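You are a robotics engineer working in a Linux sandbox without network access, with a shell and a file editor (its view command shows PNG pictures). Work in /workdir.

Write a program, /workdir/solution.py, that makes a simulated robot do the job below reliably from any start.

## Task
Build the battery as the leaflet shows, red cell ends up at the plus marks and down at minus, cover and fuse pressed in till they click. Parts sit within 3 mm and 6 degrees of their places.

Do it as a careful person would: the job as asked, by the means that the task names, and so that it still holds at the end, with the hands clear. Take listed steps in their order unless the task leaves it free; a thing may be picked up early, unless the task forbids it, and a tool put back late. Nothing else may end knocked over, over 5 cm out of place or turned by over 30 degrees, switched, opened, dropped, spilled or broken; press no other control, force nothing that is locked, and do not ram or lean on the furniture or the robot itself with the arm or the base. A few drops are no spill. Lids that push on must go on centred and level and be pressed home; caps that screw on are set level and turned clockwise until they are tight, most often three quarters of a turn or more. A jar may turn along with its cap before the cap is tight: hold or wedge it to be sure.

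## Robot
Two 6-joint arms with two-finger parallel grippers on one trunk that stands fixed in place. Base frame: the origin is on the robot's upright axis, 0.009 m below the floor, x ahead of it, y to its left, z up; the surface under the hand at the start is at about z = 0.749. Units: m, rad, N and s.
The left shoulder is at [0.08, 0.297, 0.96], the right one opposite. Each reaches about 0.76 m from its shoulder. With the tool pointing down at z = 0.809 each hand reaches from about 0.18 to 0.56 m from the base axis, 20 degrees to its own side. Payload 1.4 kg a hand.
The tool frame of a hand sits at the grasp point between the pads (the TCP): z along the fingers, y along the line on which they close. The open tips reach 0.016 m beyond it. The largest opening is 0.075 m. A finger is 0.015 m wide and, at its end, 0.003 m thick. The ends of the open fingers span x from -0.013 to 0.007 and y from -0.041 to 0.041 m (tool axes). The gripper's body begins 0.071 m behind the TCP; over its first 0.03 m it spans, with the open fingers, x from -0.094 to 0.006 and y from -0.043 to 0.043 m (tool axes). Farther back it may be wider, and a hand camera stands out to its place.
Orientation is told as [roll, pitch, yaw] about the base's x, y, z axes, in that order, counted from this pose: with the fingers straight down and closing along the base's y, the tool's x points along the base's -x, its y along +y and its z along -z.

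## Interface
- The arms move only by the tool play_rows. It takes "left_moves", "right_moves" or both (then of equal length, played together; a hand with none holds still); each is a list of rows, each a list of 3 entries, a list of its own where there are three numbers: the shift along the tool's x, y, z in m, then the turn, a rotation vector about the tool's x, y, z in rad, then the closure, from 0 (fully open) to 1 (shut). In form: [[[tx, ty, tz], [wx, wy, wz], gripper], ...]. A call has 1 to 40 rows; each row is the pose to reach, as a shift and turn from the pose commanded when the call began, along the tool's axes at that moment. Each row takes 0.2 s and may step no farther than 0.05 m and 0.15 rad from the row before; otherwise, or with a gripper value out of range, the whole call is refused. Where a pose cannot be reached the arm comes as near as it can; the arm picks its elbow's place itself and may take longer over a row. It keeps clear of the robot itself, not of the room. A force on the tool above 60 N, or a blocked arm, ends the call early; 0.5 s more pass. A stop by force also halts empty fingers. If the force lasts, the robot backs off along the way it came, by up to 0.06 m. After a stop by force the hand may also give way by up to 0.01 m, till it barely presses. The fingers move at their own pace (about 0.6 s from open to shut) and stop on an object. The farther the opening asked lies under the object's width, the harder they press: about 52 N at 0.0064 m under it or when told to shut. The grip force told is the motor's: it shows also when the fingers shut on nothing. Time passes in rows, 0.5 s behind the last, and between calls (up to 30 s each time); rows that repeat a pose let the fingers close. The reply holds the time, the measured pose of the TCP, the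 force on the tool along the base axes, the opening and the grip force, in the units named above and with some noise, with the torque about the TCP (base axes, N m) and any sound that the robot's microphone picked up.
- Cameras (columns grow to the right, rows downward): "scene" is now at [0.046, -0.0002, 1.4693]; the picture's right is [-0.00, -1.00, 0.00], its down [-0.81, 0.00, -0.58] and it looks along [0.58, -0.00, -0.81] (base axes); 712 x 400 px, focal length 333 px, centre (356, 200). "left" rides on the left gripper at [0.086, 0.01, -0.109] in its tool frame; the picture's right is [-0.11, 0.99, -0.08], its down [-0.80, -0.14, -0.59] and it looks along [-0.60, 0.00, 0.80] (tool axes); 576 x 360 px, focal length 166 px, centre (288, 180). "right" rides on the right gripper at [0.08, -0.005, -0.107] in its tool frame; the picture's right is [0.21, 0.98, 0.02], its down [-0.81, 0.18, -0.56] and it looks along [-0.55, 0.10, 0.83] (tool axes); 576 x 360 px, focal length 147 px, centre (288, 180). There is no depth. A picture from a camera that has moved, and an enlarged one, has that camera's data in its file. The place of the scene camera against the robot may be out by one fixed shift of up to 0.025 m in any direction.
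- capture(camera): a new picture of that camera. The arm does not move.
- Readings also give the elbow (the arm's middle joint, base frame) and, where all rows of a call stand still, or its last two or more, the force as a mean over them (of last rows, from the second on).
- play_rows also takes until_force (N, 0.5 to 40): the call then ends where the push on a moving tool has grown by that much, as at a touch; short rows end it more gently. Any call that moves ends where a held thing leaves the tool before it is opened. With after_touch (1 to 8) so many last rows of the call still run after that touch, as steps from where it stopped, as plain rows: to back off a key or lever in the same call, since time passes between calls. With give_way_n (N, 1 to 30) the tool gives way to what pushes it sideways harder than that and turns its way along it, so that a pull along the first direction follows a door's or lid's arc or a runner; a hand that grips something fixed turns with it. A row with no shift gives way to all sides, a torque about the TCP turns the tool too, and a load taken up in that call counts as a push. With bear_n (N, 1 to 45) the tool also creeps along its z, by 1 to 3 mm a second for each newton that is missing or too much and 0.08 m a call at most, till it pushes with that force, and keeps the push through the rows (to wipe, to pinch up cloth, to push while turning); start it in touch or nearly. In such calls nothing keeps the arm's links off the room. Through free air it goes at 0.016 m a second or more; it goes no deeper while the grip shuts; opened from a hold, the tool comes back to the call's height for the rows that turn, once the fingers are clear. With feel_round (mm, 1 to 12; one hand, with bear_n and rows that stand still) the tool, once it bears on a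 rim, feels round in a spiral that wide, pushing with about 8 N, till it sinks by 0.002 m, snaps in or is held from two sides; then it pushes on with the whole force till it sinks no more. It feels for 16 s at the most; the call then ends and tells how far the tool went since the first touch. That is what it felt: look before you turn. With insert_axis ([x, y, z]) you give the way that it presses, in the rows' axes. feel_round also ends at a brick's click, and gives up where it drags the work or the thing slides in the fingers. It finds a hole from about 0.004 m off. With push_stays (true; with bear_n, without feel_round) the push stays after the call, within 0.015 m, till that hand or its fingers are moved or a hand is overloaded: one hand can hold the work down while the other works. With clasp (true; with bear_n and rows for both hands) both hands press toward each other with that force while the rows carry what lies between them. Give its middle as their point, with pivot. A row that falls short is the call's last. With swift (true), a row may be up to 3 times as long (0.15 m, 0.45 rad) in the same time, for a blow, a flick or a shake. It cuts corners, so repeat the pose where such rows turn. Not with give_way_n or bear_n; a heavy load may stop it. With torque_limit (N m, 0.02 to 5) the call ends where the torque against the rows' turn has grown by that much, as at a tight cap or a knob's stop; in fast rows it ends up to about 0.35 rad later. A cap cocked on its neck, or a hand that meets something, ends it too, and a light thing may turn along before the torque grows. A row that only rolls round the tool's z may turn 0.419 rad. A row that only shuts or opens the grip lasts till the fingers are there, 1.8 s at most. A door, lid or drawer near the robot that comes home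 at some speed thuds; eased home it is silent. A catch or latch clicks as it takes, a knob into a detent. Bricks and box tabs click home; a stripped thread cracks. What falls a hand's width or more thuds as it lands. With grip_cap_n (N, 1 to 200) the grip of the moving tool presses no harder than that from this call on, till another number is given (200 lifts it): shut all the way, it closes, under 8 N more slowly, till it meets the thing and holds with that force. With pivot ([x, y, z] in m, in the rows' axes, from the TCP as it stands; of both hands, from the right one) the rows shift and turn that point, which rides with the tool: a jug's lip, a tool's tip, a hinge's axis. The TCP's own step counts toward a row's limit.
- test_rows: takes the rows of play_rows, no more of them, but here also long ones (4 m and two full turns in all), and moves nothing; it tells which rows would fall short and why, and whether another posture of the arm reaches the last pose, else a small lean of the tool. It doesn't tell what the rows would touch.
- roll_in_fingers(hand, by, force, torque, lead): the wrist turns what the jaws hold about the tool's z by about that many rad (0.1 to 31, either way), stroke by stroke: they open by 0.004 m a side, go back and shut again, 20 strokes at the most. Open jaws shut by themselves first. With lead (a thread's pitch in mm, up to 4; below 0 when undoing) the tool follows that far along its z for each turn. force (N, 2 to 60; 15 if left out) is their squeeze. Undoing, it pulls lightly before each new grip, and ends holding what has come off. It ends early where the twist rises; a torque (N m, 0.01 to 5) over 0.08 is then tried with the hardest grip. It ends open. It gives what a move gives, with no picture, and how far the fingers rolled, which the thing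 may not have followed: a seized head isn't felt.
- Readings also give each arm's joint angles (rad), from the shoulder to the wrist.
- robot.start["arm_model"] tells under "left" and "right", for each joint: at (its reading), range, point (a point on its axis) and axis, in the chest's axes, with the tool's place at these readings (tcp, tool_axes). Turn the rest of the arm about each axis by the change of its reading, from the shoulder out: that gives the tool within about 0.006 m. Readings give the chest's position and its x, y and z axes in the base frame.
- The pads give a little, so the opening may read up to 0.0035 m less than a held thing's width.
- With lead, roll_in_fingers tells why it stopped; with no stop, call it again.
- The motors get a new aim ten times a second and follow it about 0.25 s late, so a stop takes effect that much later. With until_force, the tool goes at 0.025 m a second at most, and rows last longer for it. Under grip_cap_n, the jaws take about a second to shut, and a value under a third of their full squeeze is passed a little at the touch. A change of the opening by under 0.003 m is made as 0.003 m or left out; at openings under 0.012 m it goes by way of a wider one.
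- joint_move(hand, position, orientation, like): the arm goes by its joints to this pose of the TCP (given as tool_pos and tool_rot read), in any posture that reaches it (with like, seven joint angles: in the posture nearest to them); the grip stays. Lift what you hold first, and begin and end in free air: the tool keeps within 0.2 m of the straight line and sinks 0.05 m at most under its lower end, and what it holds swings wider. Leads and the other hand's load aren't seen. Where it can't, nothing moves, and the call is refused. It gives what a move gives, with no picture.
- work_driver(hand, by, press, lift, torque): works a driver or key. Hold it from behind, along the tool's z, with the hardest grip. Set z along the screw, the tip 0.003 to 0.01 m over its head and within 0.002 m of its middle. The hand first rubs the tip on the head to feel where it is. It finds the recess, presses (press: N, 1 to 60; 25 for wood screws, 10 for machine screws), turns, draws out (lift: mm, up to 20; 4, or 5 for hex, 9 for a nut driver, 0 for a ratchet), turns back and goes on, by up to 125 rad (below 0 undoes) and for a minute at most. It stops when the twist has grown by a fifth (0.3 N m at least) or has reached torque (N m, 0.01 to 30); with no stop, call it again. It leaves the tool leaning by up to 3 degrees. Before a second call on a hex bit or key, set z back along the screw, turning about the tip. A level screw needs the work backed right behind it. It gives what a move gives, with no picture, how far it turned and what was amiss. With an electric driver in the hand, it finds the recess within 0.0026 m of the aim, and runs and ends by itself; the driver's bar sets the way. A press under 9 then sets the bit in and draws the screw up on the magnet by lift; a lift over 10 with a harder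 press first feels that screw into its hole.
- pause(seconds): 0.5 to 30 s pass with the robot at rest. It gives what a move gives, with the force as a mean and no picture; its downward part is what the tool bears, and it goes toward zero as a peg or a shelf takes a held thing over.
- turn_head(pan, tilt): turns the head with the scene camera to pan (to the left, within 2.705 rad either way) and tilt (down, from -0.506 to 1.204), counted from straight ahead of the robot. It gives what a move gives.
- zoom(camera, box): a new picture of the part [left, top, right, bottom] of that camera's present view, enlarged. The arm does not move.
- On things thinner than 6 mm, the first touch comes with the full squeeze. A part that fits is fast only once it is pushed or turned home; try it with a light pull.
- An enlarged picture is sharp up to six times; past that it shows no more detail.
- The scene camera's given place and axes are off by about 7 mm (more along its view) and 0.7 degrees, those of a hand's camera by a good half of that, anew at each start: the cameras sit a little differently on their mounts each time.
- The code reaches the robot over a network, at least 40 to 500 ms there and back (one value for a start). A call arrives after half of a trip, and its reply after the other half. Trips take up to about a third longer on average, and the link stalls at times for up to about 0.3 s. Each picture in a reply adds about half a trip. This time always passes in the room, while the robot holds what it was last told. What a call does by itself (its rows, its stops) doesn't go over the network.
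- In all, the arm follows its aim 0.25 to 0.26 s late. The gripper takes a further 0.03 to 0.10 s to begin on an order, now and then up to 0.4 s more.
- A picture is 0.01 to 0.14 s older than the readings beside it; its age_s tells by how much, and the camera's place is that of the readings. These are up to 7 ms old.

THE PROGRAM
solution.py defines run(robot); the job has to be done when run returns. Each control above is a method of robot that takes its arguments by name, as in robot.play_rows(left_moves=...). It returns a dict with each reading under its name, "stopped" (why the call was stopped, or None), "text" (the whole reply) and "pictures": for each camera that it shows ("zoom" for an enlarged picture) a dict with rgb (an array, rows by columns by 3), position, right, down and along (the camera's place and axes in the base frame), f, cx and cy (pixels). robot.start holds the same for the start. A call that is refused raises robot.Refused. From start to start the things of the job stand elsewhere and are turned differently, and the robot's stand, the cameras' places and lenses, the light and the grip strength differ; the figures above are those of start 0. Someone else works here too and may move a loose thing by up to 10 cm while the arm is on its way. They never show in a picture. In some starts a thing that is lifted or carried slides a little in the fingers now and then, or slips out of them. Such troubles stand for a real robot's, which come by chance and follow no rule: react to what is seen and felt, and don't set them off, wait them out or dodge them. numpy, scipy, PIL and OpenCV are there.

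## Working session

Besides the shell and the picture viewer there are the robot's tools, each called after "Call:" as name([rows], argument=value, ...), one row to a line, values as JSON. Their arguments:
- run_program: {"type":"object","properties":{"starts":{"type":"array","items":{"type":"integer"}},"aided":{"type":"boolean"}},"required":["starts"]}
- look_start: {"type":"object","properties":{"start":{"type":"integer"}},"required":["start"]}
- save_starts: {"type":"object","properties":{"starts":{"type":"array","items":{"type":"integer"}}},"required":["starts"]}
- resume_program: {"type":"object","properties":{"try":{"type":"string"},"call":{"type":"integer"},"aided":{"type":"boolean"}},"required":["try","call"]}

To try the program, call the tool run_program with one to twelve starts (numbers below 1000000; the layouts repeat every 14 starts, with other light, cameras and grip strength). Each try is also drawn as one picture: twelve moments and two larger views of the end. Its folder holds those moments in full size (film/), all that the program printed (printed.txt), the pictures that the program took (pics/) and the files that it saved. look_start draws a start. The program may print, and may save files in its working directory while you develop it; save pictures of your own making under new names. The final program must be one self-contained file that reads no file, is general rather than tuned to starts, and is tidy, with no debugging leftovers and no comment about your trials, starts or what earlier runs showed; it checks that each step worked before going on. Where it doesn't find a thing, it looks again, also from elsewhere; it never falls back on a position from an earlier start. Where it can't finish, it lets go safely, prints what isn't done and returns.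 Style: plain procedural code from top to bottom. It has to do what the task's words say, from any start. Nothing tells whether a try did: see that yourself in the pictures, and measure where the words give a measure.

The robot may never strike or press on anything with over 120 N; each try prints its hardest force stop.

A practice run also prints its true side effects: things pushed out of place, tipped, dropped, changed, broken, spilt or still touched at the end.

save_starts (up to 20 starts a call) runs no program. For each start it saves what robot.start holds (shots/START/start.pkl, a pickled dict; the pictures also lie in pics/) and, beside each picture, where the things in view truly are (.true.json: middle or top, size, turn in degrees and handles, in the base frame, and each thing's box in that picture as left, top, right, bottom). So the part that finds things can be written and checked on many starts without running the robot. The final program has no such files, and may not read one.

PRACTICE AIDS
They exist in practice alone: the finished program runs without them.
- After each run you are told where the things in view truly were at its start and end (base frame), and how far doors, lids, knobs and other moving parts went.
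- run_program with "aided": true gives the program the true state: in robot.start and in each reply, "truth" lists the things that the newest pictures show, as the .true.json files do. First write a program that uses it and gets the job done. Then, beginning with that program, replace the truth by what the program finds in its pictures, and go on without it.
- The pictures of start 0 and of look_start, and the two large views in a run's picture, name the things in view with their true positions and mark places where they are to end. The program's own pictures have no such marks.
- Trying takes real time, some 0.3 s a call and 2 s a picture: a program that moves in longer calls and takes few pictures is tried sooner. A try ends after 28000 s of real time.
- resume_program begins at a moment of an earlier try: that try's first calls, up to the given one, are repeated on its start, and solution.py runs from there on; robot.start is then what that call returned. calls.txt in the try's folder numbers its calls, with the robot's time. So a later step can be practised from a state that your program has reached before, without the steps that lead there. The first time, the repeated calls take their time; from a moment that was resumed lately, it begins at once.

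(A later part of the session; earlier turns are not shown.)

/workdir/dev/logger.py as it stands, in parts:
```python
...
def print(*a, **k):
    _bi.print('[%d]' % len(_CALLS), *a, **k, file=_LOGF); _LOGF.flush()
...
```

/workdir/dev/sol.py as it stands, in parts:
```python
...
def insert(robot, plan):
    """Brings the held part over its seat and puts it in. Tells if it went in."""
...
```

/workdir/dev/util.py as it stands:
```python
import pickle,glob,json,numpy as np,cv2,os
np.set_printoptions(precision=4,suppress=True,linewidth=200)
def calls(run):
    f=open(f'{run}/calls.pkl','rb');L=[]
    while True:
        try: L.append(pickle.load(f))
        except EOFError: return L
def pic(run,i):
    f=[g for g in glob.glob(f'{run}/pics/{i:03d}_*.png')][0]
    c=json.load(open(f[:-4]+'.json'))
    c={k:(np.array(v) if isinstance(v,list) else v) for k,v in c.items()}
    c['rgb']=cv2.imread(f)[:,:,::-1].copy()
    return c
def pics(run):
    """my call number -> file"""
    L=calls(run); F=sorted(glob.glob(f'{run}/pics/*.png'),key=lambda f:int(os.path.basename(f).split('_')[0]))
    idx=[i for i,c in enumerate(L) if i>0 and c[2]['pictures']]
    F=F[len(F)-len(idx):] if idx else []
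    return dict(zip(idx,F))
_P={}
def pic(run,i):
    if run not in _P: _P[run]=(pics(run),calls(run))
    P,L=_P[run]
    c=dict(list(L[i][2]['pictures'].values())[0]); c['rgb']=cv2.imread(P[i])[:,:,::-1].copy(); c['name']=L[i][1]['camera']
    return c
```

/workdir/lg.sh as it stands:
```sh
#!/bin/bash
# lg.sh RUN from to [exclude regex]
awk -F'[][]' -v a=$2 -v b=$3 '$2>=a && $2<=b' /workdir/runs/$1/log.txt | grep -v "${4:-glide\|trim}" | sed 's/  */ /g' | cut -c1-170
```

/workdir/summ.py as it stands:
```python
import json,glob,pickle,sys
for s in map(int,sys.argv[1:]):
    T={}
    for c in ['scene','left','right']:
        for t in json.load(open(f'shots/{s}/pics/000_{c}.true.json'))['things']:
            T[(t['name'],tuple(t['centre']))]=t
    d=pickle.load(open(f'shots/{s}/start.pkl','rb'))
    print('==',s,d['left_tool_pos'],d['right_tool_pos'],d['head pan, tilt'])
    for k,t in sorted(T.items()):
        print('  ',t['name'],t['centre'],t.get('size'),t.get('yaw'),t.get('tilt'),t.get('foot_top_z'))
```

```bash
cd /workdir && cat src/8_handle.py; cat dev/logger.py dev/replay.py
```

```text
# ---------------------------------------------------------------- taking and putting

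FINGERTIPS = TIP + [[0, -0.01, 0], [0, 0.01, 0]]


def lifted(hand, pose, height):
    """Motor angles for the pose raised to this height, with the tool leaning outward as far as that needs."""
    axis = unit(np.cross(pose[0] - shoulder(hand), UP))
    tries = [motor_angles(hand, (np.r_[pose[0][:2], height], turn(lean * axis) @ pose[1])) for lean in np.arange(0, 0.8, 0.03)]
    return np.clip(next((q for q in tries if joint_margin(q) > 0), max(tries, key=joint_margin)), JOINT_LOW, JOINT_HIGH)


def route_to(hand, end, held=None):
    """Motor angles up from where the hand is, across above everything, and down to the end pose."""
    start, maps = true_pose(hand), height_maps(others(held))
    cloud = gripper_cloud(hand, 5 * round(200 * ARM[hand]["width"]))
    if held:
        cloud = np.vstack([cloud, held["grip"][0] + part_cloud(held["kind"]) @ held["grip"][1].T])
    for height in np.arange(min(start[0][2], end[0][2], 0.99), 1.0, 0.01):
        across = np.linspace(*[lifted(hand, pose, max(height, pose[0][2])) for pose in (start, end)], 30)
        if not any(crowding(maps, shifted(true_pose(hand, q), -0.018 * UP), cloud) for q in across):
            break
    up, down = [[lifted(hand, pose, z) for z in np.arange(pose[0][2], height, 0.015)] for pose in (start, end)]
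    return up[1:] + list(across) + down[::-1]


def travel(robot, hand, end, held=None):
    return glide(robot, {hand: route_to(hand, end, held)}, 0.12 if held else 0.17)


def go_to_rest(robot, *hands):
    glide(robot, {hand: route_to(hand, rest_pose(hand)) for hand in hands}, 0.17)
    for hand in hands:
        ARM[hand]["local"] = np.zeros(6)


def refit(views, part, spread, holder=None, odds=0.8, reach=12):
    """Brings the part's pose and the arms' calibration into line with the pictures. Tells if the part is there."""
    before = part["pose"], {hand: arm["local"] for hand, arm in ARM.items()}
    from_hands = [view for view in views if view["camera"] in ARM]
    for reaches in ((reach, 5, 4), (4, 3, 2, 2)):
        pose, corrections, met, missed = fit_part(views, part, spread, reaches, True, holder)
        for view in from_hands:
            correct_arm(view, corrections[view["camera"]])
        part["pose"] = compose(true_pose(holder), pose) if holder else pose
    dev_fit(views, part, before, met, missed, holder)  # DEV
    if met < max(20, odds * missed):
        part["pose"] = before[0]
        for view in from_hands:
            correct_arm(view, before[1][view["camera"]] - ARM[view["camera"]]["local"])
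        return False
    if holder:
        part["grip"] = pose
    return True


def start_from_best(views, part, poses, spread):
    """Gives the part that one of the poses from which it fits the pictures best, and tells which it is."""
    scores = []
    for pose in poses:
        part["pose"] = pose
        met, missed = fit_part(views, part, spread, (14, 4, 3, 3), True)[2:]
        scores.append((met - missed) / (met + missed + 20))
    print("guesses", np.round(scores, 2))  # DEV
    part["pose"] = poses[np.argmax(scores)]
    return np.argmax(scores)


def close_views(robot, cameras, part, point):
    return [look_at(robot, camera, point, 3.6 if part["kind"] == "fuse" else 2.2) for camera in cameras]


def likeliest_grip(views, hand, part):
    """Tries all the ways in which the part may have slid and swung between the pads."""
    tool, pad = true_pose(hand), mid_pad(6)
    step, swing = (0.0005, 0.06) if part["kind"] == "fuse" else (0.001, 0.025)
    slides = step * np.array([(x, 0, z) for x in range(-14, 15) for z in range(-14, 15)])
    outlines, found = [], []
    for view in views:
        outline, seen = visible_outline(view, part)
        outline = outline[seen & in_picture(view, project(view, at(part["pose"], outline[:, :3])))]
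        outlines += [(view, outline[::1 + len(outline) // 90])] * (len(outline) > 0)
    for angle in swing * np.arange(-12, 13):
        grip = compose((pad - ry(angle) @ pad, ry(angle)), part["grip"])
        scores = -np.linalg.norm(slides, axis=1) / step - abs(angle) / swing
        for view, outline in outlines:
            outline = placed(outline, compose(tool, grip))
            across = traced(view, outline)[2] * max(1, 0.8 * step * view["f"] / norm(view["pose"][0] - tool[0]))
            scores += contrast(view, outline, project(view, outline[:, :3] + (slides @ tool[1].T)[:, None]), across).sum(1)
        found.append((scores.max(), shifted(grip, slides[scores.argmax()])))
    grip = max(found, key=lambda f: f[0])[1]
    print("slid", ((compose(grip, invert(part["grip"]))[0] + (grip[1] @ part["grip"][1].T - np.eye(3)) @ pad) * 1000).round(1), np.degrees(turn_vector(grip[1] @ part["grip"][1].T)[1]).round(1))  # DEV
    return grip


def measure_held(robot, hand, part, focus):
    """Measures how the part lies in the fingers. Tells if it was seen there."""
    views = close_views(robot, ("scene", OTHER[hand], hand), part, focus)
    for view in views[1:]:
        part["pose"] = compose(true_pose(hand), part["grip"])
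        align_hand(view)
    part["pose"] = compose(true_pose(hand), likeliest_grip(views, hand, part))
    return refit(views, part, IN_FINGERS, hand, reach=5)


def holding(hand, hold):
    return -0.0045 < ARM[hand]["width"] - hold["width"] < 0.003


def swing_to(hand, goal, points):
    """Motor angles after the swing of the shoulder that brings the points to their height at the goal."""
    miss, J = shortfall(hand, goal, points)
    return ARM[hand]["q"] + [0, miss[:, 2].mean() / J[:, 2, 1].mean(), 0, 0, 0, 0]


def take(robot, plan):
    """Picks the part up as planned. Tells if it is in the fingers."""
    hand, part, hold = plan["hand"], plan["part"], plan["grasp"]
    part["pose"] = pose = plan["from"]
    ARM[hand].update(opening=hold["opening"] / 1000, local=np.zeros(6))
    if not travel(robot, hand, backed(compose(pose, hold["pose"]), 0.012, 0.02)):
        return False
    middle, spread = middle_of(part), PROPPED if part["kind"] in ON_RAILS or part.get("propped") else LYING
    views = close_views(robot, ("scene", hand), part, middle)
    reverse = compose((middle - rz(np.pi) @ middle, rz(np.pi)), pose)
    if part["kind"] == "fuse" and abs(pose[1][2, 2]) < 0.5 and start_from_best(views, part, [pose, reverse], spread):
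        print("The fuse lies the other way round.")
        return False
    if not refit(views, part, spread):
        print("The", part["kind"], "is not where it was.")
        forget(part)
        KIT["near_views"] = views[1:]
        return False
    goal, room = compose(part["pose"], hold["pose"]), hold["opening"] / 1000 - hold["width"]
    rise = 0.005 if room > 0.011 else 0.017
    if not move(robot, hand, backed(goal, 0.012, rise), shifted(goal, rise * UP), speed=0.05):
        return False
    trim(robot, hand, goal, FINGERTIPS, np.clip(room / 10, 0.0005, 0.0014))
    glide(robot, {hand: [swing_to(hand, shifted(goal, max(rise - 0.008, 0) * UP), FINGERTIPS)]}, 0.02, False)
    if rise > 0.008:
        move(robot, hand, goal, speed=0.02, free=False)
    print("at grasp", (compose(invert(goal), true_pose(hand))[0] * 1000).round(1))  # DEV
    if norm(true_pose(hand)[0] - goal[0]) < 0.006:
        set_opening(robot, hand, 0.0)
        found, nominal = compose(invert(true_pose(hand)), part["pose"]), invert(hold["pose"])
        part["grip"] = np.where([1, 0, 1], found[0], nominal[0]), nominal[1]
        print("gripped", ARM[hand]["width"], round(hold["width"], 4), (compose(invert(goal), true_pose(hand))[0] * 1000).round(1))  # DEV
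        if holding(hand, hold) and move(robot, hand, shifted(true_pose(hand), 0.022 * UP), speed=0.05, free=False) and holding(hand, hold):
            return True
    print("The", part["kind"], "was not gripped.")
    let_go(robot, hand, hold["opening"])
    return False


def let_go(robot, hand, opening):
    """Stops pushing, opens the fingers to so many millimetres, and draws them back."""
    bear(robot, hand, 0)
    set_opening(robot, hand, opening / 1000)
    pose = backed(true_pose(hand))
    move(robot, hand, pose, shifted(pose, 0.02 * UP), speed=0.05, free=False)


def lowest_points(part, pose):
    """Points of the held part, in the tool's frame, that lead the way as it is lowered to the pose."""
    points = np.vstack(SOLIDS[part["kind"]])
    heights = points @ pose[1][2]
    points = points[heights < heights.min() + 1]
    return at(part["grip"], points.mean(0, keepdims=True) if part["kind"] == "cell" else points[np.argsort(points @ [0.1, 1, 0.1])[[0, -1]]])


def tool_for(part, pose):
    """The tool's pose that has the held part at this pose."""
    return compose(pose, invert(part["grip"]))


def put_down(robot, plan):
    """Sets the held part on a free place."""
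    hand, part = plan["hand"], plan["part"]
    if travel(robot, hand, shifted(tool_for(part, plan["to"]), 0.02 * UP), part) and holding(hand, plan["grasp"]):
        measure_held(robot, hand, part, middle_of(dict(part, pose=plan["to"])) + 0.02 * UP)
        goal = tool_for(part, plan["to"])
        move(robot, hand, shifted(goal, 0.012 * UP), shifted(goal, (plan["drop"] or -0.005) * UP), speed=0.03, free=False)
    let_go(robot, hand, plan["grasp"]["opening"])
    part.update(pose=plan["to"], propped=False)


def put_aside(robot, plan):
    """Sets the held part on the best free place for this grasp, or else back where it was."""
    part, key = plan["part"], (plan["hand"], plan["number"])
    maps = height_maps(others(part))
    tables = [stand(maps, part["kind"], pose, [(0, 0)]) for pose in spare_poses(maps, part)]
    ways = [table[key] for table in tables if key in table] or [(0, plan["from"])]
    put_down(robot, dict(plan, to=min(ways, key=lambda way: way[0])[1], drop=0))


def watch(robot, hand, point):
    """Brings the hand's camera near to the point, from its own side."""
    R = rest_pose(hand)[1]
    ARM[hand]["opening"] = 0.0
    travel(robot, hand, (point + [-0.07, 0.27 * SIDE[hand], 0.11] - R @ ARM[hand]["mount"][0], R))


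def lower_in(robot, plan, goal, points):
    """Lowers the held part from the mouth of its seat, rubbing it round if it sticks. Tells if it is in far enough."""
    hand, enough = plan["hand"], SEATS[plan["part"]["kind"]][3] * KIT["scale"]
    move(robot, hand, shifted(goal, (plan["drop"] if plan["drop"] > 0.004 else -0.004) * UP), speed=0.03, free=False)
    for force in (0, 3, 6):
        if force:
            bear(robot, hand, force, points.mean(0), 1.5)
        left = -shortfall(hand, goal, points)[0][:, 2].mean()
        print("lowered", force, (shortfall(hand, goal, points)[0].mean(0) * 1000).round(1), plan["drop"])  # DEV
        if left < min(enough, plan["drop"] + 0.003):
            break
    return left < enough


def wedge_in(robot, plan, goal, points):
    """Works the blades of the held fuse down the funnel of its socket. Tells if the cameras show them there."""
    hand, part, seat = plan["hand"], plan["part"], plan["to"]
    for force, rub in ((4, 0), (8, 2), (12, 3), (16, 3), (0, 0)):
        bear(robot, hand, force, points.mean(0), rub)
    seen = measure_held(robot, hand, part, seat[0] + 0.007 * UP)
    u, v, z = within(seat, part["pose"][0])
    print("wedged", seen, np.round([u, v, z], 1), np.degrees(turn_vector(seat[1].T @ part["pose"][1])).round(1))  # DEV
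    return seen and abs(u) < 1.0 and abs(v) < 2.2 and z < SEATS["fuse"][3]


def insert(robot, plan):
    """Brings the held part over its seat and puts it in. Tells if it went in."""
    hand, part, seat = plan["hand"], plan["part"], plan["to"]
    _, entry, clear, _ = np.multiply(SEATS[part["kind"]], KIT["scale"])
    focus, fine = seat[0] + entry * UP, part["kind"] == "fuse"
    if not travel(robot, hand, shifted(tool_for(part, seat), (clear + 0.018) * UP), part) or not holding(hand, plan["grasp"]):
        return False
    if fine:
        watch(robot, OTHER[hand], focus)
    for attempt in range(3):
        if not measure_held(robot, hand, part, focus):
            return False
        goal, points = tool_for(part, seat), lowest_points(part, seat)
        rise = -shortfall(hand, goal, points)[0][:, 2].mean()
        route = [lifted(hand, goal, goal[0][2] + z) for z in np.linspace(max(rise, entry + 0.012), entry + 0.006, 6)]
        if not glide(robot, {hand: route}, 0.05) or not holding(hand, plan["grasp"]):
            return False
        for _ in range(3 if fine or attempt else 1):
            measure_held(robot, hand, part, focus)
            goal, points = tool_for(part, seat), lowest_points(part, seat)
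            if not trim(robot, hand, shifted(goal, entry * UP), points, 0.0005):
                break
        glide(robot, {hand: [swing_to(hand, shifted(goal, (entry - 0.003) * UP), points)]}, 0.02, False)
        print("entering", (shortfall(hand, shifted(goal, entry * UP), points)[0].mean(0) * 1000).round(1))  # DEV
        if (wedge_in if fine else lower_in)(robot, plan, goal, points):
            return True
        print("The", part["kind"], "did not go in.")
        rise = -shortfall(hand, goal, points)[0][:, 2].mean()
        move(robot, hand, shifted(true_pose(hand), (0.014 + max(entry - rise, 0)) * UP), speed=0.04, free=False)
    return False


def top_of(part):
    axis = part["pose"][1][:, 2]
    return part["pose"][0] + axis * np.sign(axis[2]) * KIT["scale"] * np.vstack(SOLIDS[part["kind"]])[:, 2].max()


def press_home(robot, part, most):
    """Presses on the part's top with the fingers a little apart, harder and harder till a little past its click."""
    maps, opening, ways = height_maps(others(None)), 9, []
    for hand, lean, bearing in itertools.product(SIDE, (0, 2, 4, 7, 10, 15, 20), range(-90, 91, 15) if part["kind"] == "cell" else [0]):
        R = KIT["board"][1] @ tool_axes(*np.radians([bearing, lean]))
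        ways.append((pose_cost(maps, hand, (top_of(part) + 0.005 * UP - R @ TIP, R), opening, 0.003) + lean / 2, hand, R))
    cost, hand, R = min(ways, key=lambda way: way[0])
    ARM[hand].update(opening=opening / 1000, local=np.zeros(6))
    if cost < np.inf and travel(robot, hand, (top_of(part) + 0.02 * UP - R @ TIP, R)):
        refit(close_views(robot, ("scene", hand), part, top_of(part)), part, STANDING_PROUD)
        goal, clicks = (top_of(part) - R @ TIP, R), KIT["clicks"]
        move(robot, hand, shifted(goal, 0.006 * UP), speed=0.04)
        trim(robot, hand, goal, TIP[None], 0.0007)
        glide(robot, {hand: [swing_to(hand, shifted(goal, -0.002 * UP), TIP[None])]}, 0.02, False)
        for force in range(5, most + 1, 5):
            if force > most or not bear(robot, hand, force) or norm(shortfall(hand, goal, TIP[None])[0][0, :2]) > 0.007:
                break
            if KIT["clicks"] > clicks:
                most = min(most, force + 10)
            print("press", force, (shortfall(hand, goal, TIP[None])[0][0] * 1000).round(1), ARM[hand]["force"], ARM[hand]["width"])  # DEV
        print("pressed", force, KIT["clicks"] - clicks, R[2, 2])  # DEV
        let_go(robot, hand, opening)
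    go_to_rest(robot, hand)


def slide_board(robot, goal, tolerance):
    """Takes the board by both handles and slides it to the goal."""
    maps, grips = height_maps(others(None)), {}
    for hand, side in SIDE.items():
        holds = [grasp((u, side * HANDLE_V, HANDLE_TOP - 4), R, mid_pad(8), 8)["pose"] for u in (-30, 0, 30) for R in leaning(0, range(0, 45, 5))]
        costs = [pose_cost(maps, hand, compose(KIT["board"], hold), 26) + (0 if reachable(hand, compose(goal, hold)) else np.inf) for hold in holds]
        if min(costs) == np.inf:
            return False
        grips[hand] = compose(KIT["board"], holds[np.argmin(costs)])
        ARM[hand].update(opening=0.026, local=np.zeros(6))
    arrived = (glide(robot, {hand: route_to(hand, shifted(grips[hand], 0.04 * UP)) for hand in SIDE}, 0.17)
               and glide(robot, {hand: straight(hand, [grips[hand]]) for hand in SIDE}, 0.05))
    if arrived and all(0.003 < set_opening(robot, hand, 0.0) < 0.012 for hand in SIDE):
        ends = {hand: compose(goal, compose(invert(KIT["board"]), true_pose(hand))) for hand in SIDE}
        force = 3.0
        for _ in range(50):
            left = {hand: (ends[hand][0] - true_pose(hand)[0]) * [1, 1, 0] for hand in SIDE}
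            far = max(map(norm, left.values()))
            print("slide", [(d * 1000).round(1) for d in left.values()], round(force, 1))  # DEV
            if far < tolerance or force > 20:
                break
            step, aims = min(0.02, 0.7 * far), {}
            for hand, arm in ARM.items():
                q = motor_angles(hand, shifted(ends[hand], left[hand] * (step / far - 1)))
                aims[hand] = list(np.linspace(arm["aim"], q - arm["sag"] + strain(hand, force * left[hand] / far), 5)[1:])
            if not play(robot, aims):
                break
            gone = far - max(norm((ends[hand][0] - true_pose(hand)[0])[:2]) for hand in SIDE)
            force += (2.0 if far > 0.02 else 1.0) * np.clip(0.8 - gone / step, -1, 1)
        play(robot, {hand: list(np.linspace(arm["aim"], arm["q"] - arm["sag"], 5)) for hand, arm in ARM.items()})
    for hand in SIDE:
        set_opening(robot, hand, 0.026)
    glide(robot, {hand: straight(hand, [shifted(true_pose(hand), 0.045 * UP)]) for hand in SIDE}, 0.05, False)
    go_to_rest(robot, *SIDE)
    return find_board(robot)



# ---- development logging wrapper
import pickle as _pickle, time as _time, traceback as _tb, builtins as _bi
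_LOGF = open('log.txt', 'w')
_CALLS = []
def print(*a, **k):
    _bi.print('[%d]' % len(_CALLS), *a, **k, file=_LOGF); _LOGF.flush()
np.set_printoptions(precision=4, suppress=True, linewidth=200)
class _Log:
    def __init__(s, r):
        s._r = r; s.start = r.start; s.Refused = r.Refused; s._f = open('calls.pkl', 'wb'); s._put('start', {}, r.start)
    def _put(s, n, k, r):
        d = {a: b for a, b in r.items() if a != 'pictures'}
        d['pictures'] = {c: {a: b for a, b in p.items() if a != 'rgb'} for c, p in r.get('pictures', {}).items()}
        _pickle.dump((n, k, d, _time.time()), s._f); s._f.flush()
    def __getattr__(s, n):
        def f(**k):
            r = getattr(s._r, n)(**k); _CALLS.append(n); s._put(n, k, r)
            for l in r.get('text', '').split('\n'):
                if n != 'test_rows' and any(w in l for w in ('leant', 'out of reach', 'heard', 'left the', 'slip')): print('TEXT', l[:150])
            return r
        return f
_run = run
def run(robot):
    t = _time.time()
    try:
        _run(_Log(robot))
    except Exception:
        print(_tb.format_exc()); _bi.print(_tb.format_exc()[-500:])
    _bi.print('real s', round(_time.time() - t), 'cpu', round(_time.process_time()))
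def dev_fit(views, part, before, met, missed, holder, tag=''):
    m, shown, hits = KIT['last_fit']; ims = {}; k = 0; stats = []
    for v, o, _ in m:
        im = ims.setdefault(v['camera'], (255 * (v['image'][:, :, ::-1] / 255) ** .7).astype(np.uint8).copy())
        for p, s, h in zip(project(v, o[:, :3]), shown[k:], hits[k:]):
            if s: im[int(p[1]), int(p[0])] = (0, 255, 255) if h else (255, 0, 255)
        stats.append(f"{v['camera'][0]}{hits[k:k+len(o)].sum()}/{shown[k:k+len(o)].sum()}"); k += len(o)
    cv2.imwrite('fit%03d%s.jpg' % (len(_CALLS), tag), np.hstack([im[20:380, 68:644] if im.shape[0] > 360 else im for im in ims.values()]), [1, 95])
    d = compose(invert(before[0]), part['pose'])
    extra = ('grip change', ((compose(invert(true_pose(holder)), part['pose'])[0] - part['grip'][0]) * 1000).round(1)) if holder else ()
    print('fit', part['kind'], *stats, 'moved', ((part['pose'][0] - before[0][0]) * 1000).round(1), np.degrees(turn_vector(d[1])).round(1), *extra, (ARM[views[-1]['camera']]['local'] * 1000).round())
def dev_save(name):
    _pickle.dump((ARM, {k: v for k, v in KIT.items() if k != 'last_fit'}), open('state%03d.pkl' % len(_CALLS), 'wb')); print('STATE', name)
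def dev_load(path):
    a, k = _pickle.load(open(path, 'rb')); ARM.update(a); KIT.update({'failed': [], 'clicks': 0}); KIT.update(k)
import sys as _sys
_close_views = close_views
def close_views(robot, cameras, part, point):
    views = _close_views(robot, cameras, part, point)
    _pickle.dump((_sys._getframe(1).f_code.co_name, ARM, {k: v for k, v in KIT.items() if k not in ('last_fit', 'near_views')}, part, [dict(v, image=None) for v in views]), open('case%03d.pkl' % len(_CALLS), 'wb'))
    return views
import sys; sys.path.insert(0,'/workdir/dev')
from util import *
import sol
from sol import *
class Fake:
    def __init__(s,run): s.start=calls(run)[0][2]
def show(view,outlines,name='a.png',sc=2,hits=None):
    im=cv2.resize(view['image'][:,:,::-1].clip(0,255).astype(np.uint8),None,fx=sc,fy=sc,interpolation=cv2.INTER_CUBIC)
    for k,p in enumerate(project(view,outlines[:,:3])):
        if np.abs(p).max()<5000: cv2.circle(im,tuple(((p*sc-.5)*16).astype(int)),16,(0,255,255) if hits is None or hits[k] else (255,0,255),-1,cv2.LINE_AA,4)
    if name: cv2.imwrite(name,im)
    return im
def truth(run,upto=10**9):
    T={}
    for c in calls(run)[:upto]:
        t=c[2].get('truth',[])
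        if isinstance(t,dict): t=t.get('things',sum([v['things'] if isinstance(v,dict) else v for v in t.values()],[]))
        for x in t: T.setdefault((x['name'],tuple(np.round(x['centre'],2))),x)
    return list(T.values())
def true_board(run):
    b=[t for t in truth(run) if t['name']=='battery kit board'][0]
    s=b['size'][0]/.6
    return np.array([b['centre'][0],b['centre'][1],b['foot_top_z'][0]+.012*s]),s,b['yaw']+90
def begin(run):
    L=calls(run); set_up(Fake(run))
    KIT.update(scale=0.001,f=L[0][2]['pictures']['scene']['f'])
    KIT['camera']=camera_pose(pic(run,5))
    keep=sol.look; sol.look=lambda r,c,p: as_view(pic(run,6),'scene')
    find_board(None); sol.look=keep
    return L
RUNS=[f'runs/010_start{i}' for i in (0,1,2,3,5,7,8,9,10,11,12,13)]
def draw_parts(v,parts,sc=1):
    O=[]
    for p in parts:
        o=placed(part_outline(p,within(p['pose'],v['pose'][0])),p['pose']);O.append(o[~hidden(v['pose'][0],o[:,:3],solids_of(parts))])
    return show(v,np.vstack(O),None,sc)
def case(run,n):
    who,a,k,part,V=pickle.load(open(f'{run}/case{n:03d}.pkl','rb'));ARM.update(a);KIT.clear();KIT.update(k)
    for i,v in enumerate(V): v['image']=cv2.GaussianBlur(pic(run,n-len(V)+1+i)['rgb'].astype(np.float32),(0,0),.8)
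    return who,part,V
```

```bash
cd /workdir && cat dev/util.py dev/ed.py fits.py && ls runs | tail -8 && ./lg.sh 027_start1 118 150 xxx
```

```text
import pickle,glob,json,numpy as np,cv2,os
np.set_printoptions(precision=4,suppress=True,linewidth=200)
def calls(run):
    f=open(f'{run}/calls.pkl','rb');L=[]
    while True:
        try: L.append(pickle.load(f))
        except EOFError: return L
def pic(run,i):
    f=[g for g in glob.glob(f'{run}/pics/{i:03d}_*.png')][0]
    c=json.load(open(f[:-4]+'.json'))
    c={k:(np.array(v) if isinstance(v,list) else v) for k,v in c.items()}
    c['rgb']=cv2.imread(f)[:,:,::-1].copy()
    return c
def pics(run):
    """my call number -> file"""
    L=calls(run); F=sorted(glob.glob(f'{run}/pics/*.png'),key=lambda f:int(os.path.basename(f).split('_')[0]))
    idx=[i for i,c in enumerate(L) if i>0 and c[2]['pictures']]
    F=F[len(F)-len(idx):] if idx else []
    return dict(zip(idx,F))
_P={}
def pic(run,i):
    if run not in _P: _P[run]=(pics(run),calls(run))
    P,L=_P[run]
    c=dict(list(L[i][2]['pictures'].values())[0]); c['rgb']=cv2.imread(P[i])[:,:,::-1].copy(); c['name']=L[i][1]['camera']
    return c
def sub(p,*pairs):
    p='/workdir/src/'+p; s=open(p).read()
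    for a,b in pairs:
        assert s.count(a)==1,(p,a,s.count(a)); s=s.replace(a,b)
    open(p,'w').write(s)
def func(p,name,new):
    import re
    p='/workdir/src/'+p; s=open(p).read()
    a=s.index('def '+name+'('); m=re.search(r'\n\n\n(?=\S)|\n*\Z',s[a:])
    rest=s[a+m.start():]
    open(p,'w').write(s[:a]+new.strip('\n')+rest if new else s[:a]+rest.lstrip('\n'))
import sys,cv2,numpy as np
R='runs/'+sys.argv[1]+'/'
ims=[cv2.imread(R+f'fit{int(n):03d}.jpg') for n in sys.argv[2:]]
W=max(i.shape[1] for i in ims)
cv2.imwrite('a.png',np.vstack([np.pad(i,((0,0),(0,W-i.shape[1]),(0,0))) for i in ims]))
023_start0
024_start0
025_start0
026_start0
027_start1
027_start2
027_start4
027_start6
[118] fit cell s45/59 s75/81 r48/70 r293/316 moved [-0.5 0.1 0.5] [-0. 0.1 0.5] [ 3. 2. 4. -3. 8. 4.]
[119] glide right [ 2. 2. -1. 7. 1. 0.] [-1.7 -0.9 -0.7] [-1. 1. 1. -1. -1. -1.] [-0.6 0. 0.8] 0.0311
[119] trim right 3.81 [-14.4 4.4 0. ] [ 945.4 633. 1645.7 678.9 61.8 330.5]
[120] trim right 1.63 [ 6.3 -0. 0. ] [ 945.6 630.3 1646.3 657.7 68.1 331.1]
[121] trim right 0.84 [0. 4.6 0. ] [ 947.7 631.1 1644.3 665.9 66.8 331.6]
[122] glide right [-0. -3. 1. -1. -0. 0.] [0.3 0.3 1.1] [0. 1. 0. 0. 0. 0.] [-1.2 -1.1 0.6] 0.0311
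[122] at grasp [-0.3 1. -1.2]
[123] gripped 0.0166 0.0171 [-0.3 1. -1.1]
[124] TEXT stopped in row 8 (right hand): the held thing left the tool; the commanded pose is now the measured one
[124] A move was stopped: stopped in row 8 (right hand): the held thing left the tool; the commanded pose is now the measured one
[125] The cell was not gripped.
[128] glide right [ 2. -0. 3. -2. 1. -3.] [-0.7 0.1 -0.6] [ 1. -1. -1. 1. 0. 0.] [ 0.6 -0.1 -1.9] 0.031
[129] glide right [ 1. 1. -4. -0. 3. 4.] [ 0.5 -0.7 0.9] [-1. -1. 1. 1. -1. -1.] [ 1.2 -1. 1.5] 0.031
[129] STATE 1
[132] PLAN cell right 2.5 True 0 13 0.017 [-112. 105. 32.] [ 11. -22. 37.]
[133] glide right [ 6. 5. 12. -11. 0. 2.] [-2.9 0.2 -4.7] [ 1. 1. 1. -1. 1. 1.] [ 0.5 -1.2 1.1] 0.031
[135] fit cell s26/33 s32/32 r57/71 r125/130 moved [0.2 0.6 0.1] [-0.4 -0.3 0.1] [1. 1. 3. 2. 9. 3.]
[136] glide right [ 1. -2. 5. -3. -1. -2.] [-0.5 -0.2 -0.3] [-1. 1. 1. -1. -1. -1.] [0. 0.9 1. ] 0.031
[136] trim right 2.53 [-9.3 0. 0. ] [ 996.5 777.3 1410.4 913.5 -7.3 -401.2]
[137] trim right 0.49 [-0. 0. 0.] [ 997.6 775.6 1409.3 905.7 -5.3 -399.9]
[138] glide right [ 0. -3. 1. -1. -1. -0.] [0.1 0.5 1. ] [0. 1. 0. 0. 0. 0.] [-1.3 -0.4 0.9] 0.031
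[138] at grasp [-0.6 0.5 -1.2]
[139] gripped 0.0163 0.0171 [-0.3 0.5 -1.2]
[140] glide right [-1. 4. -4. 4. 2. -1.] [ 0.5 -0.4 -0.5] [ 0. -1. -1. 1. 0. 0.] [-0.2 0.2 -1.6] 0.0162
[141] glide right [ -2. 8. -11. 9. -5. -3.] [-0.1 -0. -0.7] [-1. 1. -1. 1. -1. 1.] [-4. -2.5 -1.3] 0.0162
[144] slid [ 2. 0. -1.] -1.4
[144] fit cell s63/73 s248/281 l44/51 l258/268 r51/73 r213/253 moved [-0.1 0.2 -0.1] [-0.3 1.1 -0. ] grip change [ 1.5 0. -0.9] [ 7. -0. -2. 2. 9. 6.]
[145] glide right [-1. 6. -6. 2. 0. 1.] [ 0.6 0.1 -1.2] [-1. 1. 1. -1. 0. 0.] [-0.4 0.5 0.3] 0.0161
[148] slid [ 0. -0. -0.] 0.0
[148] fit cell s65/73 s226/266 l33/38 l251/263 r69/73 r226/258 moved [ 0.1 -0. -0.5] [0.2 0.1 0. ] grip change [0. 0. 0.1] [ 5. 3. -6. 9. 3. 4.]
[148] trim right 2.53 [-7.9 -3.1 0. ] [ 515.1 853.2 1176.6 1085.9 -16.1 92.7]
[149] trim right 2.76 [-5.9 8.7 -0. ] [ 517.7 848.7 1176.8 1083.9 -21. 95.7]
[150] trim right 1.16 [ 3.7 0. -0. ] [ 517.1 849.2 1175.7 1075.2 -14.1 95. ]
```

```bash
cd /workdir && python3 - <<'E'
import sys; sys.path.insert(0,'dev')
from util import *
L=calls('runs/027_start1')
for i in range(121,140):
    n,k,d,t=L[i]
    print(i,n,[a for a in k],round(d.get('clock',0),1),d.get('left_tool_pos'),d.get('right_tool_pos'),d.get('stopped'))
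print(L[124][2]['text'][:1500])
print(L[125][2]['text'][:800])
E
```

```text
121 play_rows ['right_moves'] 205.1 [0.3152, 0.4426, 0.9951] [0.2958, 0.0336, 0.8158] None
122 play_rows ['right_moves'] 207.2 [0.3152, 0.4426, 0.9951] [0.2949, 0.0323, 0.8116] None
123 play_rows ['right_moves'] 208.7 [0.3152, 0.4426, 0.9951] [0.2949, 0.0322, 0.8115] None
124 play_rows ['right_moves'] 210.8 [0.3152, 0.4426, 0.9951] [0.2948, 0.0315, 0.8358] stopped in row 8 (right hand): the held thing left the tool; the commanded pose is now the measured one
125 joint_move ['hand', 'position', 'orientation'] 211.6 [0.3156, 0.4424, 0.9947] [0.2947, 0.0312, 0.835] None
126 play_rows ['right_moves'] 213.1 [0.3156, 0.4424, 0.9947] [0.2948, 0.0311, 0.835] None
127 play_rows ['right_moves'] 214.6 [0.3156, 0.4424, 0.9947] [0.2949, 0.0311, 0.835] None
128 play_rows ['right_moves'] 217.2 [0.3156, 0.4424, 0.9947] [0.2921, 0.0299, 0.8664] None
129 play_rows ['right_moves'] 222.2 [0.3156, 0.4424, 0.9947] [0.3201, -0.4466, 0.997] None
130 zoom ['camera', 'box'] 0 None None None
131 zoom ['camera', 'box'] 0 None None None
132 zoom ['camera', 'box'] 0 None None None
133 play_rows ['right_moves'] 229.4 [0.3156, 0.4424, 0.9947] [0.2931, 0.0327, 0.8354] None
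134 zoom ['camera', 'box'] 0 None None None
135 zoom ['camera', 'box'] 0 None None None
136 play_rows ['right_moves'] 232.4 [0.3156, 0.4424, 0.9947] [0.2956, 0.0347, 0.8135] None
137 play_rows ['right_moves'] 233.9 [0.3156, 0.4424, 0.9947] [0.2968, 0.0369, 0.8142] None
138 play_rows ['right_moves'] 236.0 [0.3156, 0.4424, 0.9947] [0.2958, 0.0357, 0.81] None
139 play_rows ['right_moves'] 237.5 [0.3156, 0.4424, 0.9947] [0.2958, 0.0354, 0.81] None
clock: 210.8
left_tool_pos: [0.3152, 0.4426, 0.9951]
left_tool_rot: [0.025, -0.619, -0.662]
left_wrist_force: [1.3, 1.4, 0.5]
left_mean force: [1.82, 1.21, 0.98]
left_torque: [0.08, 0.01, 0.09]
left_width: 0.0264
left_gripper_force: 0.0
left_joint angles: [-0.712, -0.052, 0.0, 1.843, 1.185, 0.972, -1.314]
left_elbow: [0.0648, 0.3039, 1.2239]
right_tool_pos: [0.2948, 0.0315, 0.8358]
right_tool_rot: [0.002, -0.204, 0.61]
right_wrist_force: [0.3, -0.1, -0.5]
right_mean force: [-0.37, 0.15, -1.74]
right_torque: [0.03, -0.01, 0.0]
right_width: 0.0
right_gripper_force: 42.2
right_joint angles: [0.946, 0.597, 0.0, 1.613, 0.738, 1.637, 0.332]
right_elbow: [0.158, -0.1629, 1.178]
right joints allow a turn about the tool's z of: [1.745, -2.443]
chest position: [0.0002, -0.0002, 0.9599]
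chest axes: [[1.0, 0.0, 0.0], [0.0, 1.0, 0.0], [0.0, 0.0, 1.0]]
head pan, tilt: [-0.099, 0.998]
stopped in row 8 (right hand): the held thing left the tool; the commanded pose is now the measured one
clock: 211.6
left_tool_pos: [0.3156, 0.4424, 0.9947]
left_tool_rot: [0.023, -0.618, -0.662]
left_wrist_force: [0.1, -0.7, 0.0]
left_torque: [0.03, 0.0, -0.01]
left_width: 0.0264
left_gripper_force: 0.1
left_joint angles: [-0.71, -0.052, 0.0, 1.843, 1.183, 0.972, -1.312]
left_elbow: [0.0648, 0.3039, 1.2239]
right_tool_pos: [0.2947, 0.0312, 0.835]
right_tool_rot: [0.002, -0.201, 0.607]
right_wrist_force: [-0.1, -0.2, -0.6]
right_torque: [0.04, -0.04, 0.03]
right_width: 0.0
right_gripper_force: 42.5
right_joint angles: [0.946, 0.599, 0.0, 1.614, 0.738, 1.635, 0.332]
right_elbow: [0.159, -0.1628, 1.178]
chest position: [0.0002, -0.0002, 0.9599]
chest axes: [[1.0, 0.0, 0.0], [0.0, 1.0, 0.0], [0.0, 0.0, 1.0]]
head pan, tilt: [-0.099, 0.998]
```

```bash
cd /workdir && ./lg.sh 027_start4 560 660 "glide\|trim\|STATE" | head -70
```

```text
[562] fit spacer s165/182 s122/191 l149/180 l143/207 r166/176 r149/210 moved [-0.7 -0.1 0.7] [-0. -0.1 0. ] [-1. -1. 1. -0. -7. -1.]
[562] SEATED spacer [-0.7 -0.1 0.6] 0.1
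[565] PLAN contact board right 3.3 True 0 9 0.016 [ 54. -179. 2.] [ 0. 0. 72.]
[568] fit contact board s172/183 s16/42 r190/206 r0/0 moved [-1.2 0.2 1.4] [ 0.2 -1.4 -0.1] [ -3. 5. -2. -12. -0. 6.]
[572] at grasp [-0.5 0. -0.7]
[573] gripped 0.0155 0.0165 [-0.2 -0. -0.7]
[579] slid [ 1. 0. -1.] 0.0
[579] fit contact board s93/120 s74/142 l102/180 l94/157 r146/157 r244/281 moved [ 0.2 -0.4 -0. ] [0.2 1. 0.2] grip change [ 1.3 0.1 -1.2] [ 2. 4. -8. 4. 22. 8.]
[583] slid [-0. -0. 0.] 0.0
[583] fit contact board s110/128 s76/142 l114/179 l91/157 r143/157 r241/279 moved [ 0.5 -0.1 -0.8] [ 0.2 0.4 -0.1] grip change [-0.1 -0. 0.2] [ 4. 8. -13. 11. 23. 5.]
[590] entering [0.9 0.9 4.2]
[591] lowered 0 [ 0.7 0.3 -1.7] 0
[591] let go True 0.0155
[598] fit contact board s175/231 s118/187 l136/221 l118/178 r161/214 r128/191 moved [-1. -0.3 0.4] [-0.1 0.8 -0.2] [ 2. -0. 1. -1. -6. 1.]
[598] SEATED contact board [-1. -0.3 0.4] 0.8
[601] PLAN cover left 10.2 False 0 25 0.027 [ 84. 210. 25.] [-137. -0. 26.]
[604] fit cover s83/105 s5/25 l92/92 l32/32 moved [0. 0.3 0. ] [ 0.2 -0.3 -0. ] [-4. -2. 2. 16. 0. -2.]
[606] at grasp [ 1. -1.8 1. ]
[607] gripped 0.0262 0.027 [ 0.7 -1.6 1. ]
[612] slid [ 1. 0. -0.] 0.0
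[612] fit cover s83/105 s14/16 r85/127 r104/125 l88/92 l65/129 moved [-0. 0.5 -0.1] [ 0.4 -0.7 0.8] grip change [ 1.3 0.4 -0.6] [ -1. -4. 7. 9. -18. 2.]
[620] PLAN cover right 6.2 True 0 21 0.027 [-137. -2. 26.] [ 0. 0. 18.]
[623] fit cover s151/197 s102/149 r181/221 r81/130 moved [-0.7 0.6 0.2] [ 0.2 -1.8 1.2] [ -4. -13. 5. -5. 8. 3.]
[627] at grasp [-0.5 0.3 -1.4]
[628] gripped 0.0262 0.027 [-0.6 0.1 -1.3]
[633] slid [-0. 0. 0.] -2.9
[633] fit cover s0/0 s75/85 l17/127 l112/176 r163/207 r0/0 moved [ 1.3 -1.1 -0.6] [-0.4 -0.8 -0.4] grip change [-3.6 -0.5 3.9] [ -4. -12. 7. -6. 10. 5.]
[637] slid [-0. 0. -0.] 0.0
[637] fit cover s21/29 s77/103 l45/210 l124/189 r159/207 r1/8 moved [0.4 4.2 2.4] [ 0.9 -0.5 -0.2] grip change [-0. 0. -0.7] [ -2. -12. 3. -13. 4. 14.]
[645] entering [-2.1 -5.7 -8.3]
[646] lowered 0 [-47. -16.3 -59.5] 0
[647] lowered 3 [-48.4 -14.5 -61.5] 0
[648] lowered 6 [-46.2 -14.1 -59.8] 0
[648] The cover did not go in.
[652] slid [-10. 0. -5.] 5.7
[652] fit cover s10/28 s64/83 l34/127 l130/192 r25/109 r0/0 moved [ 0.1 0.3 -0.3] [ 0.6 -0.1 -0. ] grip change [ -3.2 1.3 -11.8] [ -5. -13. 3. -14. 7. 16.]
[657] slid [ 2. 0. -3.] 17.2
[657] fit cover s121/177 s102/165 l125/177 l241/270 r95/106 r46/96 moved [-3.6 -3.3 -0. ] [-3.5 3.5 1.1] grip change [ 14.1 -4.7 -24.1] [ 0. -14. 6. -5. 8. -2.]
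```

```bash
cd /workdir && ./lg.sh 027_start4 628 648 "xxx" | head -40; python3 fits.py 027_start4 623 633 637
```

```text
[628] gripped 0.0262 0.027 [-0.6 0.1 -1.3]
[629] glide right [ 1. 3. 3. -3. 2. 1.] [-0.9 -0.3 -1.5] [ 0. -1. 0. 1. 0. 0.] [ 1.2 0. -2.6] 0.0262
[630] glide right [-1. -1. 11. 1. -9. -7.] [-2.4 -2. -4.2] [ 1. 1. 1. -1. 1. -1.] [0. 0. 0.2] 0.0262
[633] slid [-0. 0. 0.] -2.9
[633] fit cover s0/0 s75/85 l17/127 l112/176 r163/207 r0/0 moved [ 1.3 -1.1 -0.6] [-0.4 -0.8 -0.4] grip change [-3.6 -0.5 3.9] [ -4. -12. 7. -6. 10. 5.]
[634] glide right [ 0. 1. -6. 13. -5. 3.] [-1. 0.3 0.3] [-1. 1. 1. -1. -1. 1.] [-0.1 -0.4 1.4] 0.0262
[637] slid [-0. 0. -0.] 0.0
[637] fit cover s21/29 s77/103 l45/210 l124/189 r159/207 r1/8 moved [0.4 4.2 2.4] [ 0.9 -0.5 -0.2] grip change [-0. 0. -0.7] [ -2. -12. 3. -13. 4. 14.]
[637] trim right 4.7 [ -4.7 15.3 -15.3] [ 859.2 339.2 1834.3 324.3 565.5 536.6]
[638] trim right 2.04 [-4.2 8.6 -0. ] [ 860.8 337.5 1833. 324.9 575.5 521.5]
[639] trim right 1.85 [-3.8 7.7 -0. ] [ 859.7 336.8 1833.5 324.3 574.3 521.8]
[640] trim right 1.71 [-3.6 7.2 -0. ] [ 859.4 336.7 1833.6 324.1 574.1 521.5]
[641] trim right 1.67 [-3.8 7. -0. ] [ 859.2 336.5 1834. 323.9 574. 521.3]
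[642] trim right 1.67 [-3.8 7. -0. ] [ 859.2 336.5 1834. 323.9 574. 521.3]
[643] trim right 1.67 [-3.8 7. -0. ] [ 859.2 336.5 1834. 323.9 574. 521.3]
[645] glide right [ 1. -21. -3. -11. -0. 0.] [ 2.4 3.4 11.2] [0. 1. 0. 0. 0. 0.] [-2.4 -3.5 4.6] 0.0262
[645] entering [-2.1 -5.7 -8.3]
[646] glide right [ -6. -71. -39. -93. 83. -62.] [32.1 10.7 60.4] [-1. 1. 1. -1. -1. 0.] [-2.2 -2.1 15.4] 0.0263
[646] lowered 0 [-47. -16.3 -59.5] 0
[647] lowered 3 [-48.4 -14.5 -61.5] 0
[648] lowered 6 [-46.2 -14.1 -59.8] 0
[648] The cover did not go in.
```

View /workdir/a.png

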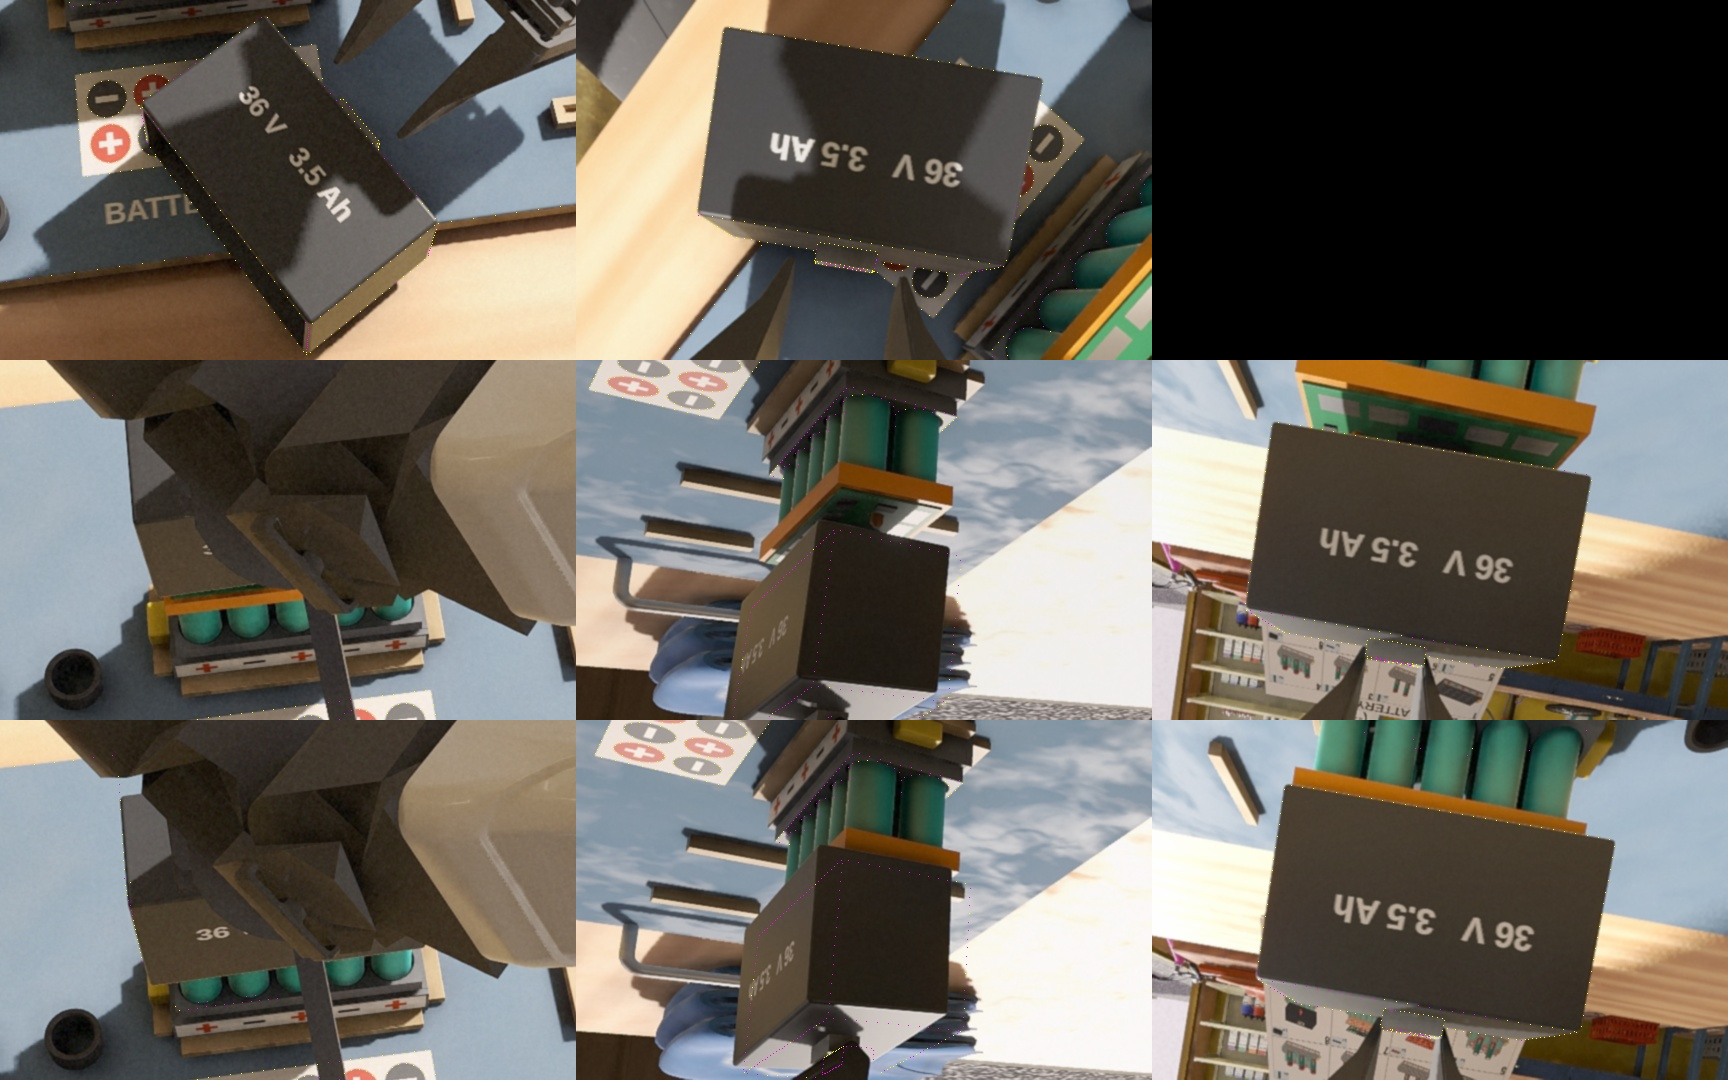

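```bash
cd /workdir && grep -n "fuse\|STATE\|BOARD" runs/027_start2/log.txt | sed 's/  */ /g' | tail -22; ls runs/027_start2/state*; python3 summ.py 2 | grep -i "fuse\|kit board"
```

```text
34:[40] STATE start
48:[45] found fuse [-128. -206. 2.] [-0.99 -0.17 0. ] 134 0
76:[72] BOARD [16.3 2.6 0. ] [ 0. 0. -0.2]
87:[81] STATE 0
121:[117] STATE 1
151:[148] STATE 2
183:[181] STATE 3
215:[214] STATE 4
245:[245] STATE 5
277:[278] STATE 6
305:[307] STATE 7
338:[342] STATE 8
371:[376] STATE 9
402:[408] STATE 10
432:[439] STATE 11
466:[474] STATE 12
522:[532] STATE 13
523:[545] STATE 13
524:[558] STATE 13
525:[571] STATE built
550:[598] BOARD [-7.3 -3.1 1. ] [ 0. 0. -0.4]
551:[598] Not done: the fuse is not built in.
runs/027_start2/state040.pkl
runs/027_start2/state081.pkl
runs/027_start2/state117.pkl
runs/027_start2/state148.pkl
runs/027_start2/state181.pkl
runs/027_start2/state214.pkl
runs/027_start2/state245.pkl
runs/027_start2/state278.pkl
runs/027_start2/state307.pkl
runs/027_start2/state342.pkl
runs/027_start2/state376.pkl
runs/027_start2/state408.pkl
runs/027_start2/state439.pkl
runs/027_start2/state474.pkl
runs/027_start2/state532.pkl
runs/027_start2/state545.pkl
runs/027_start2/state558.pkl
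runs/027_start2/state571.pkl
   blade fuse [0.44, -0.246, 0.748] [0.02, 0.005, 0.02] -80.0 90 [0.745, 0.751]
```

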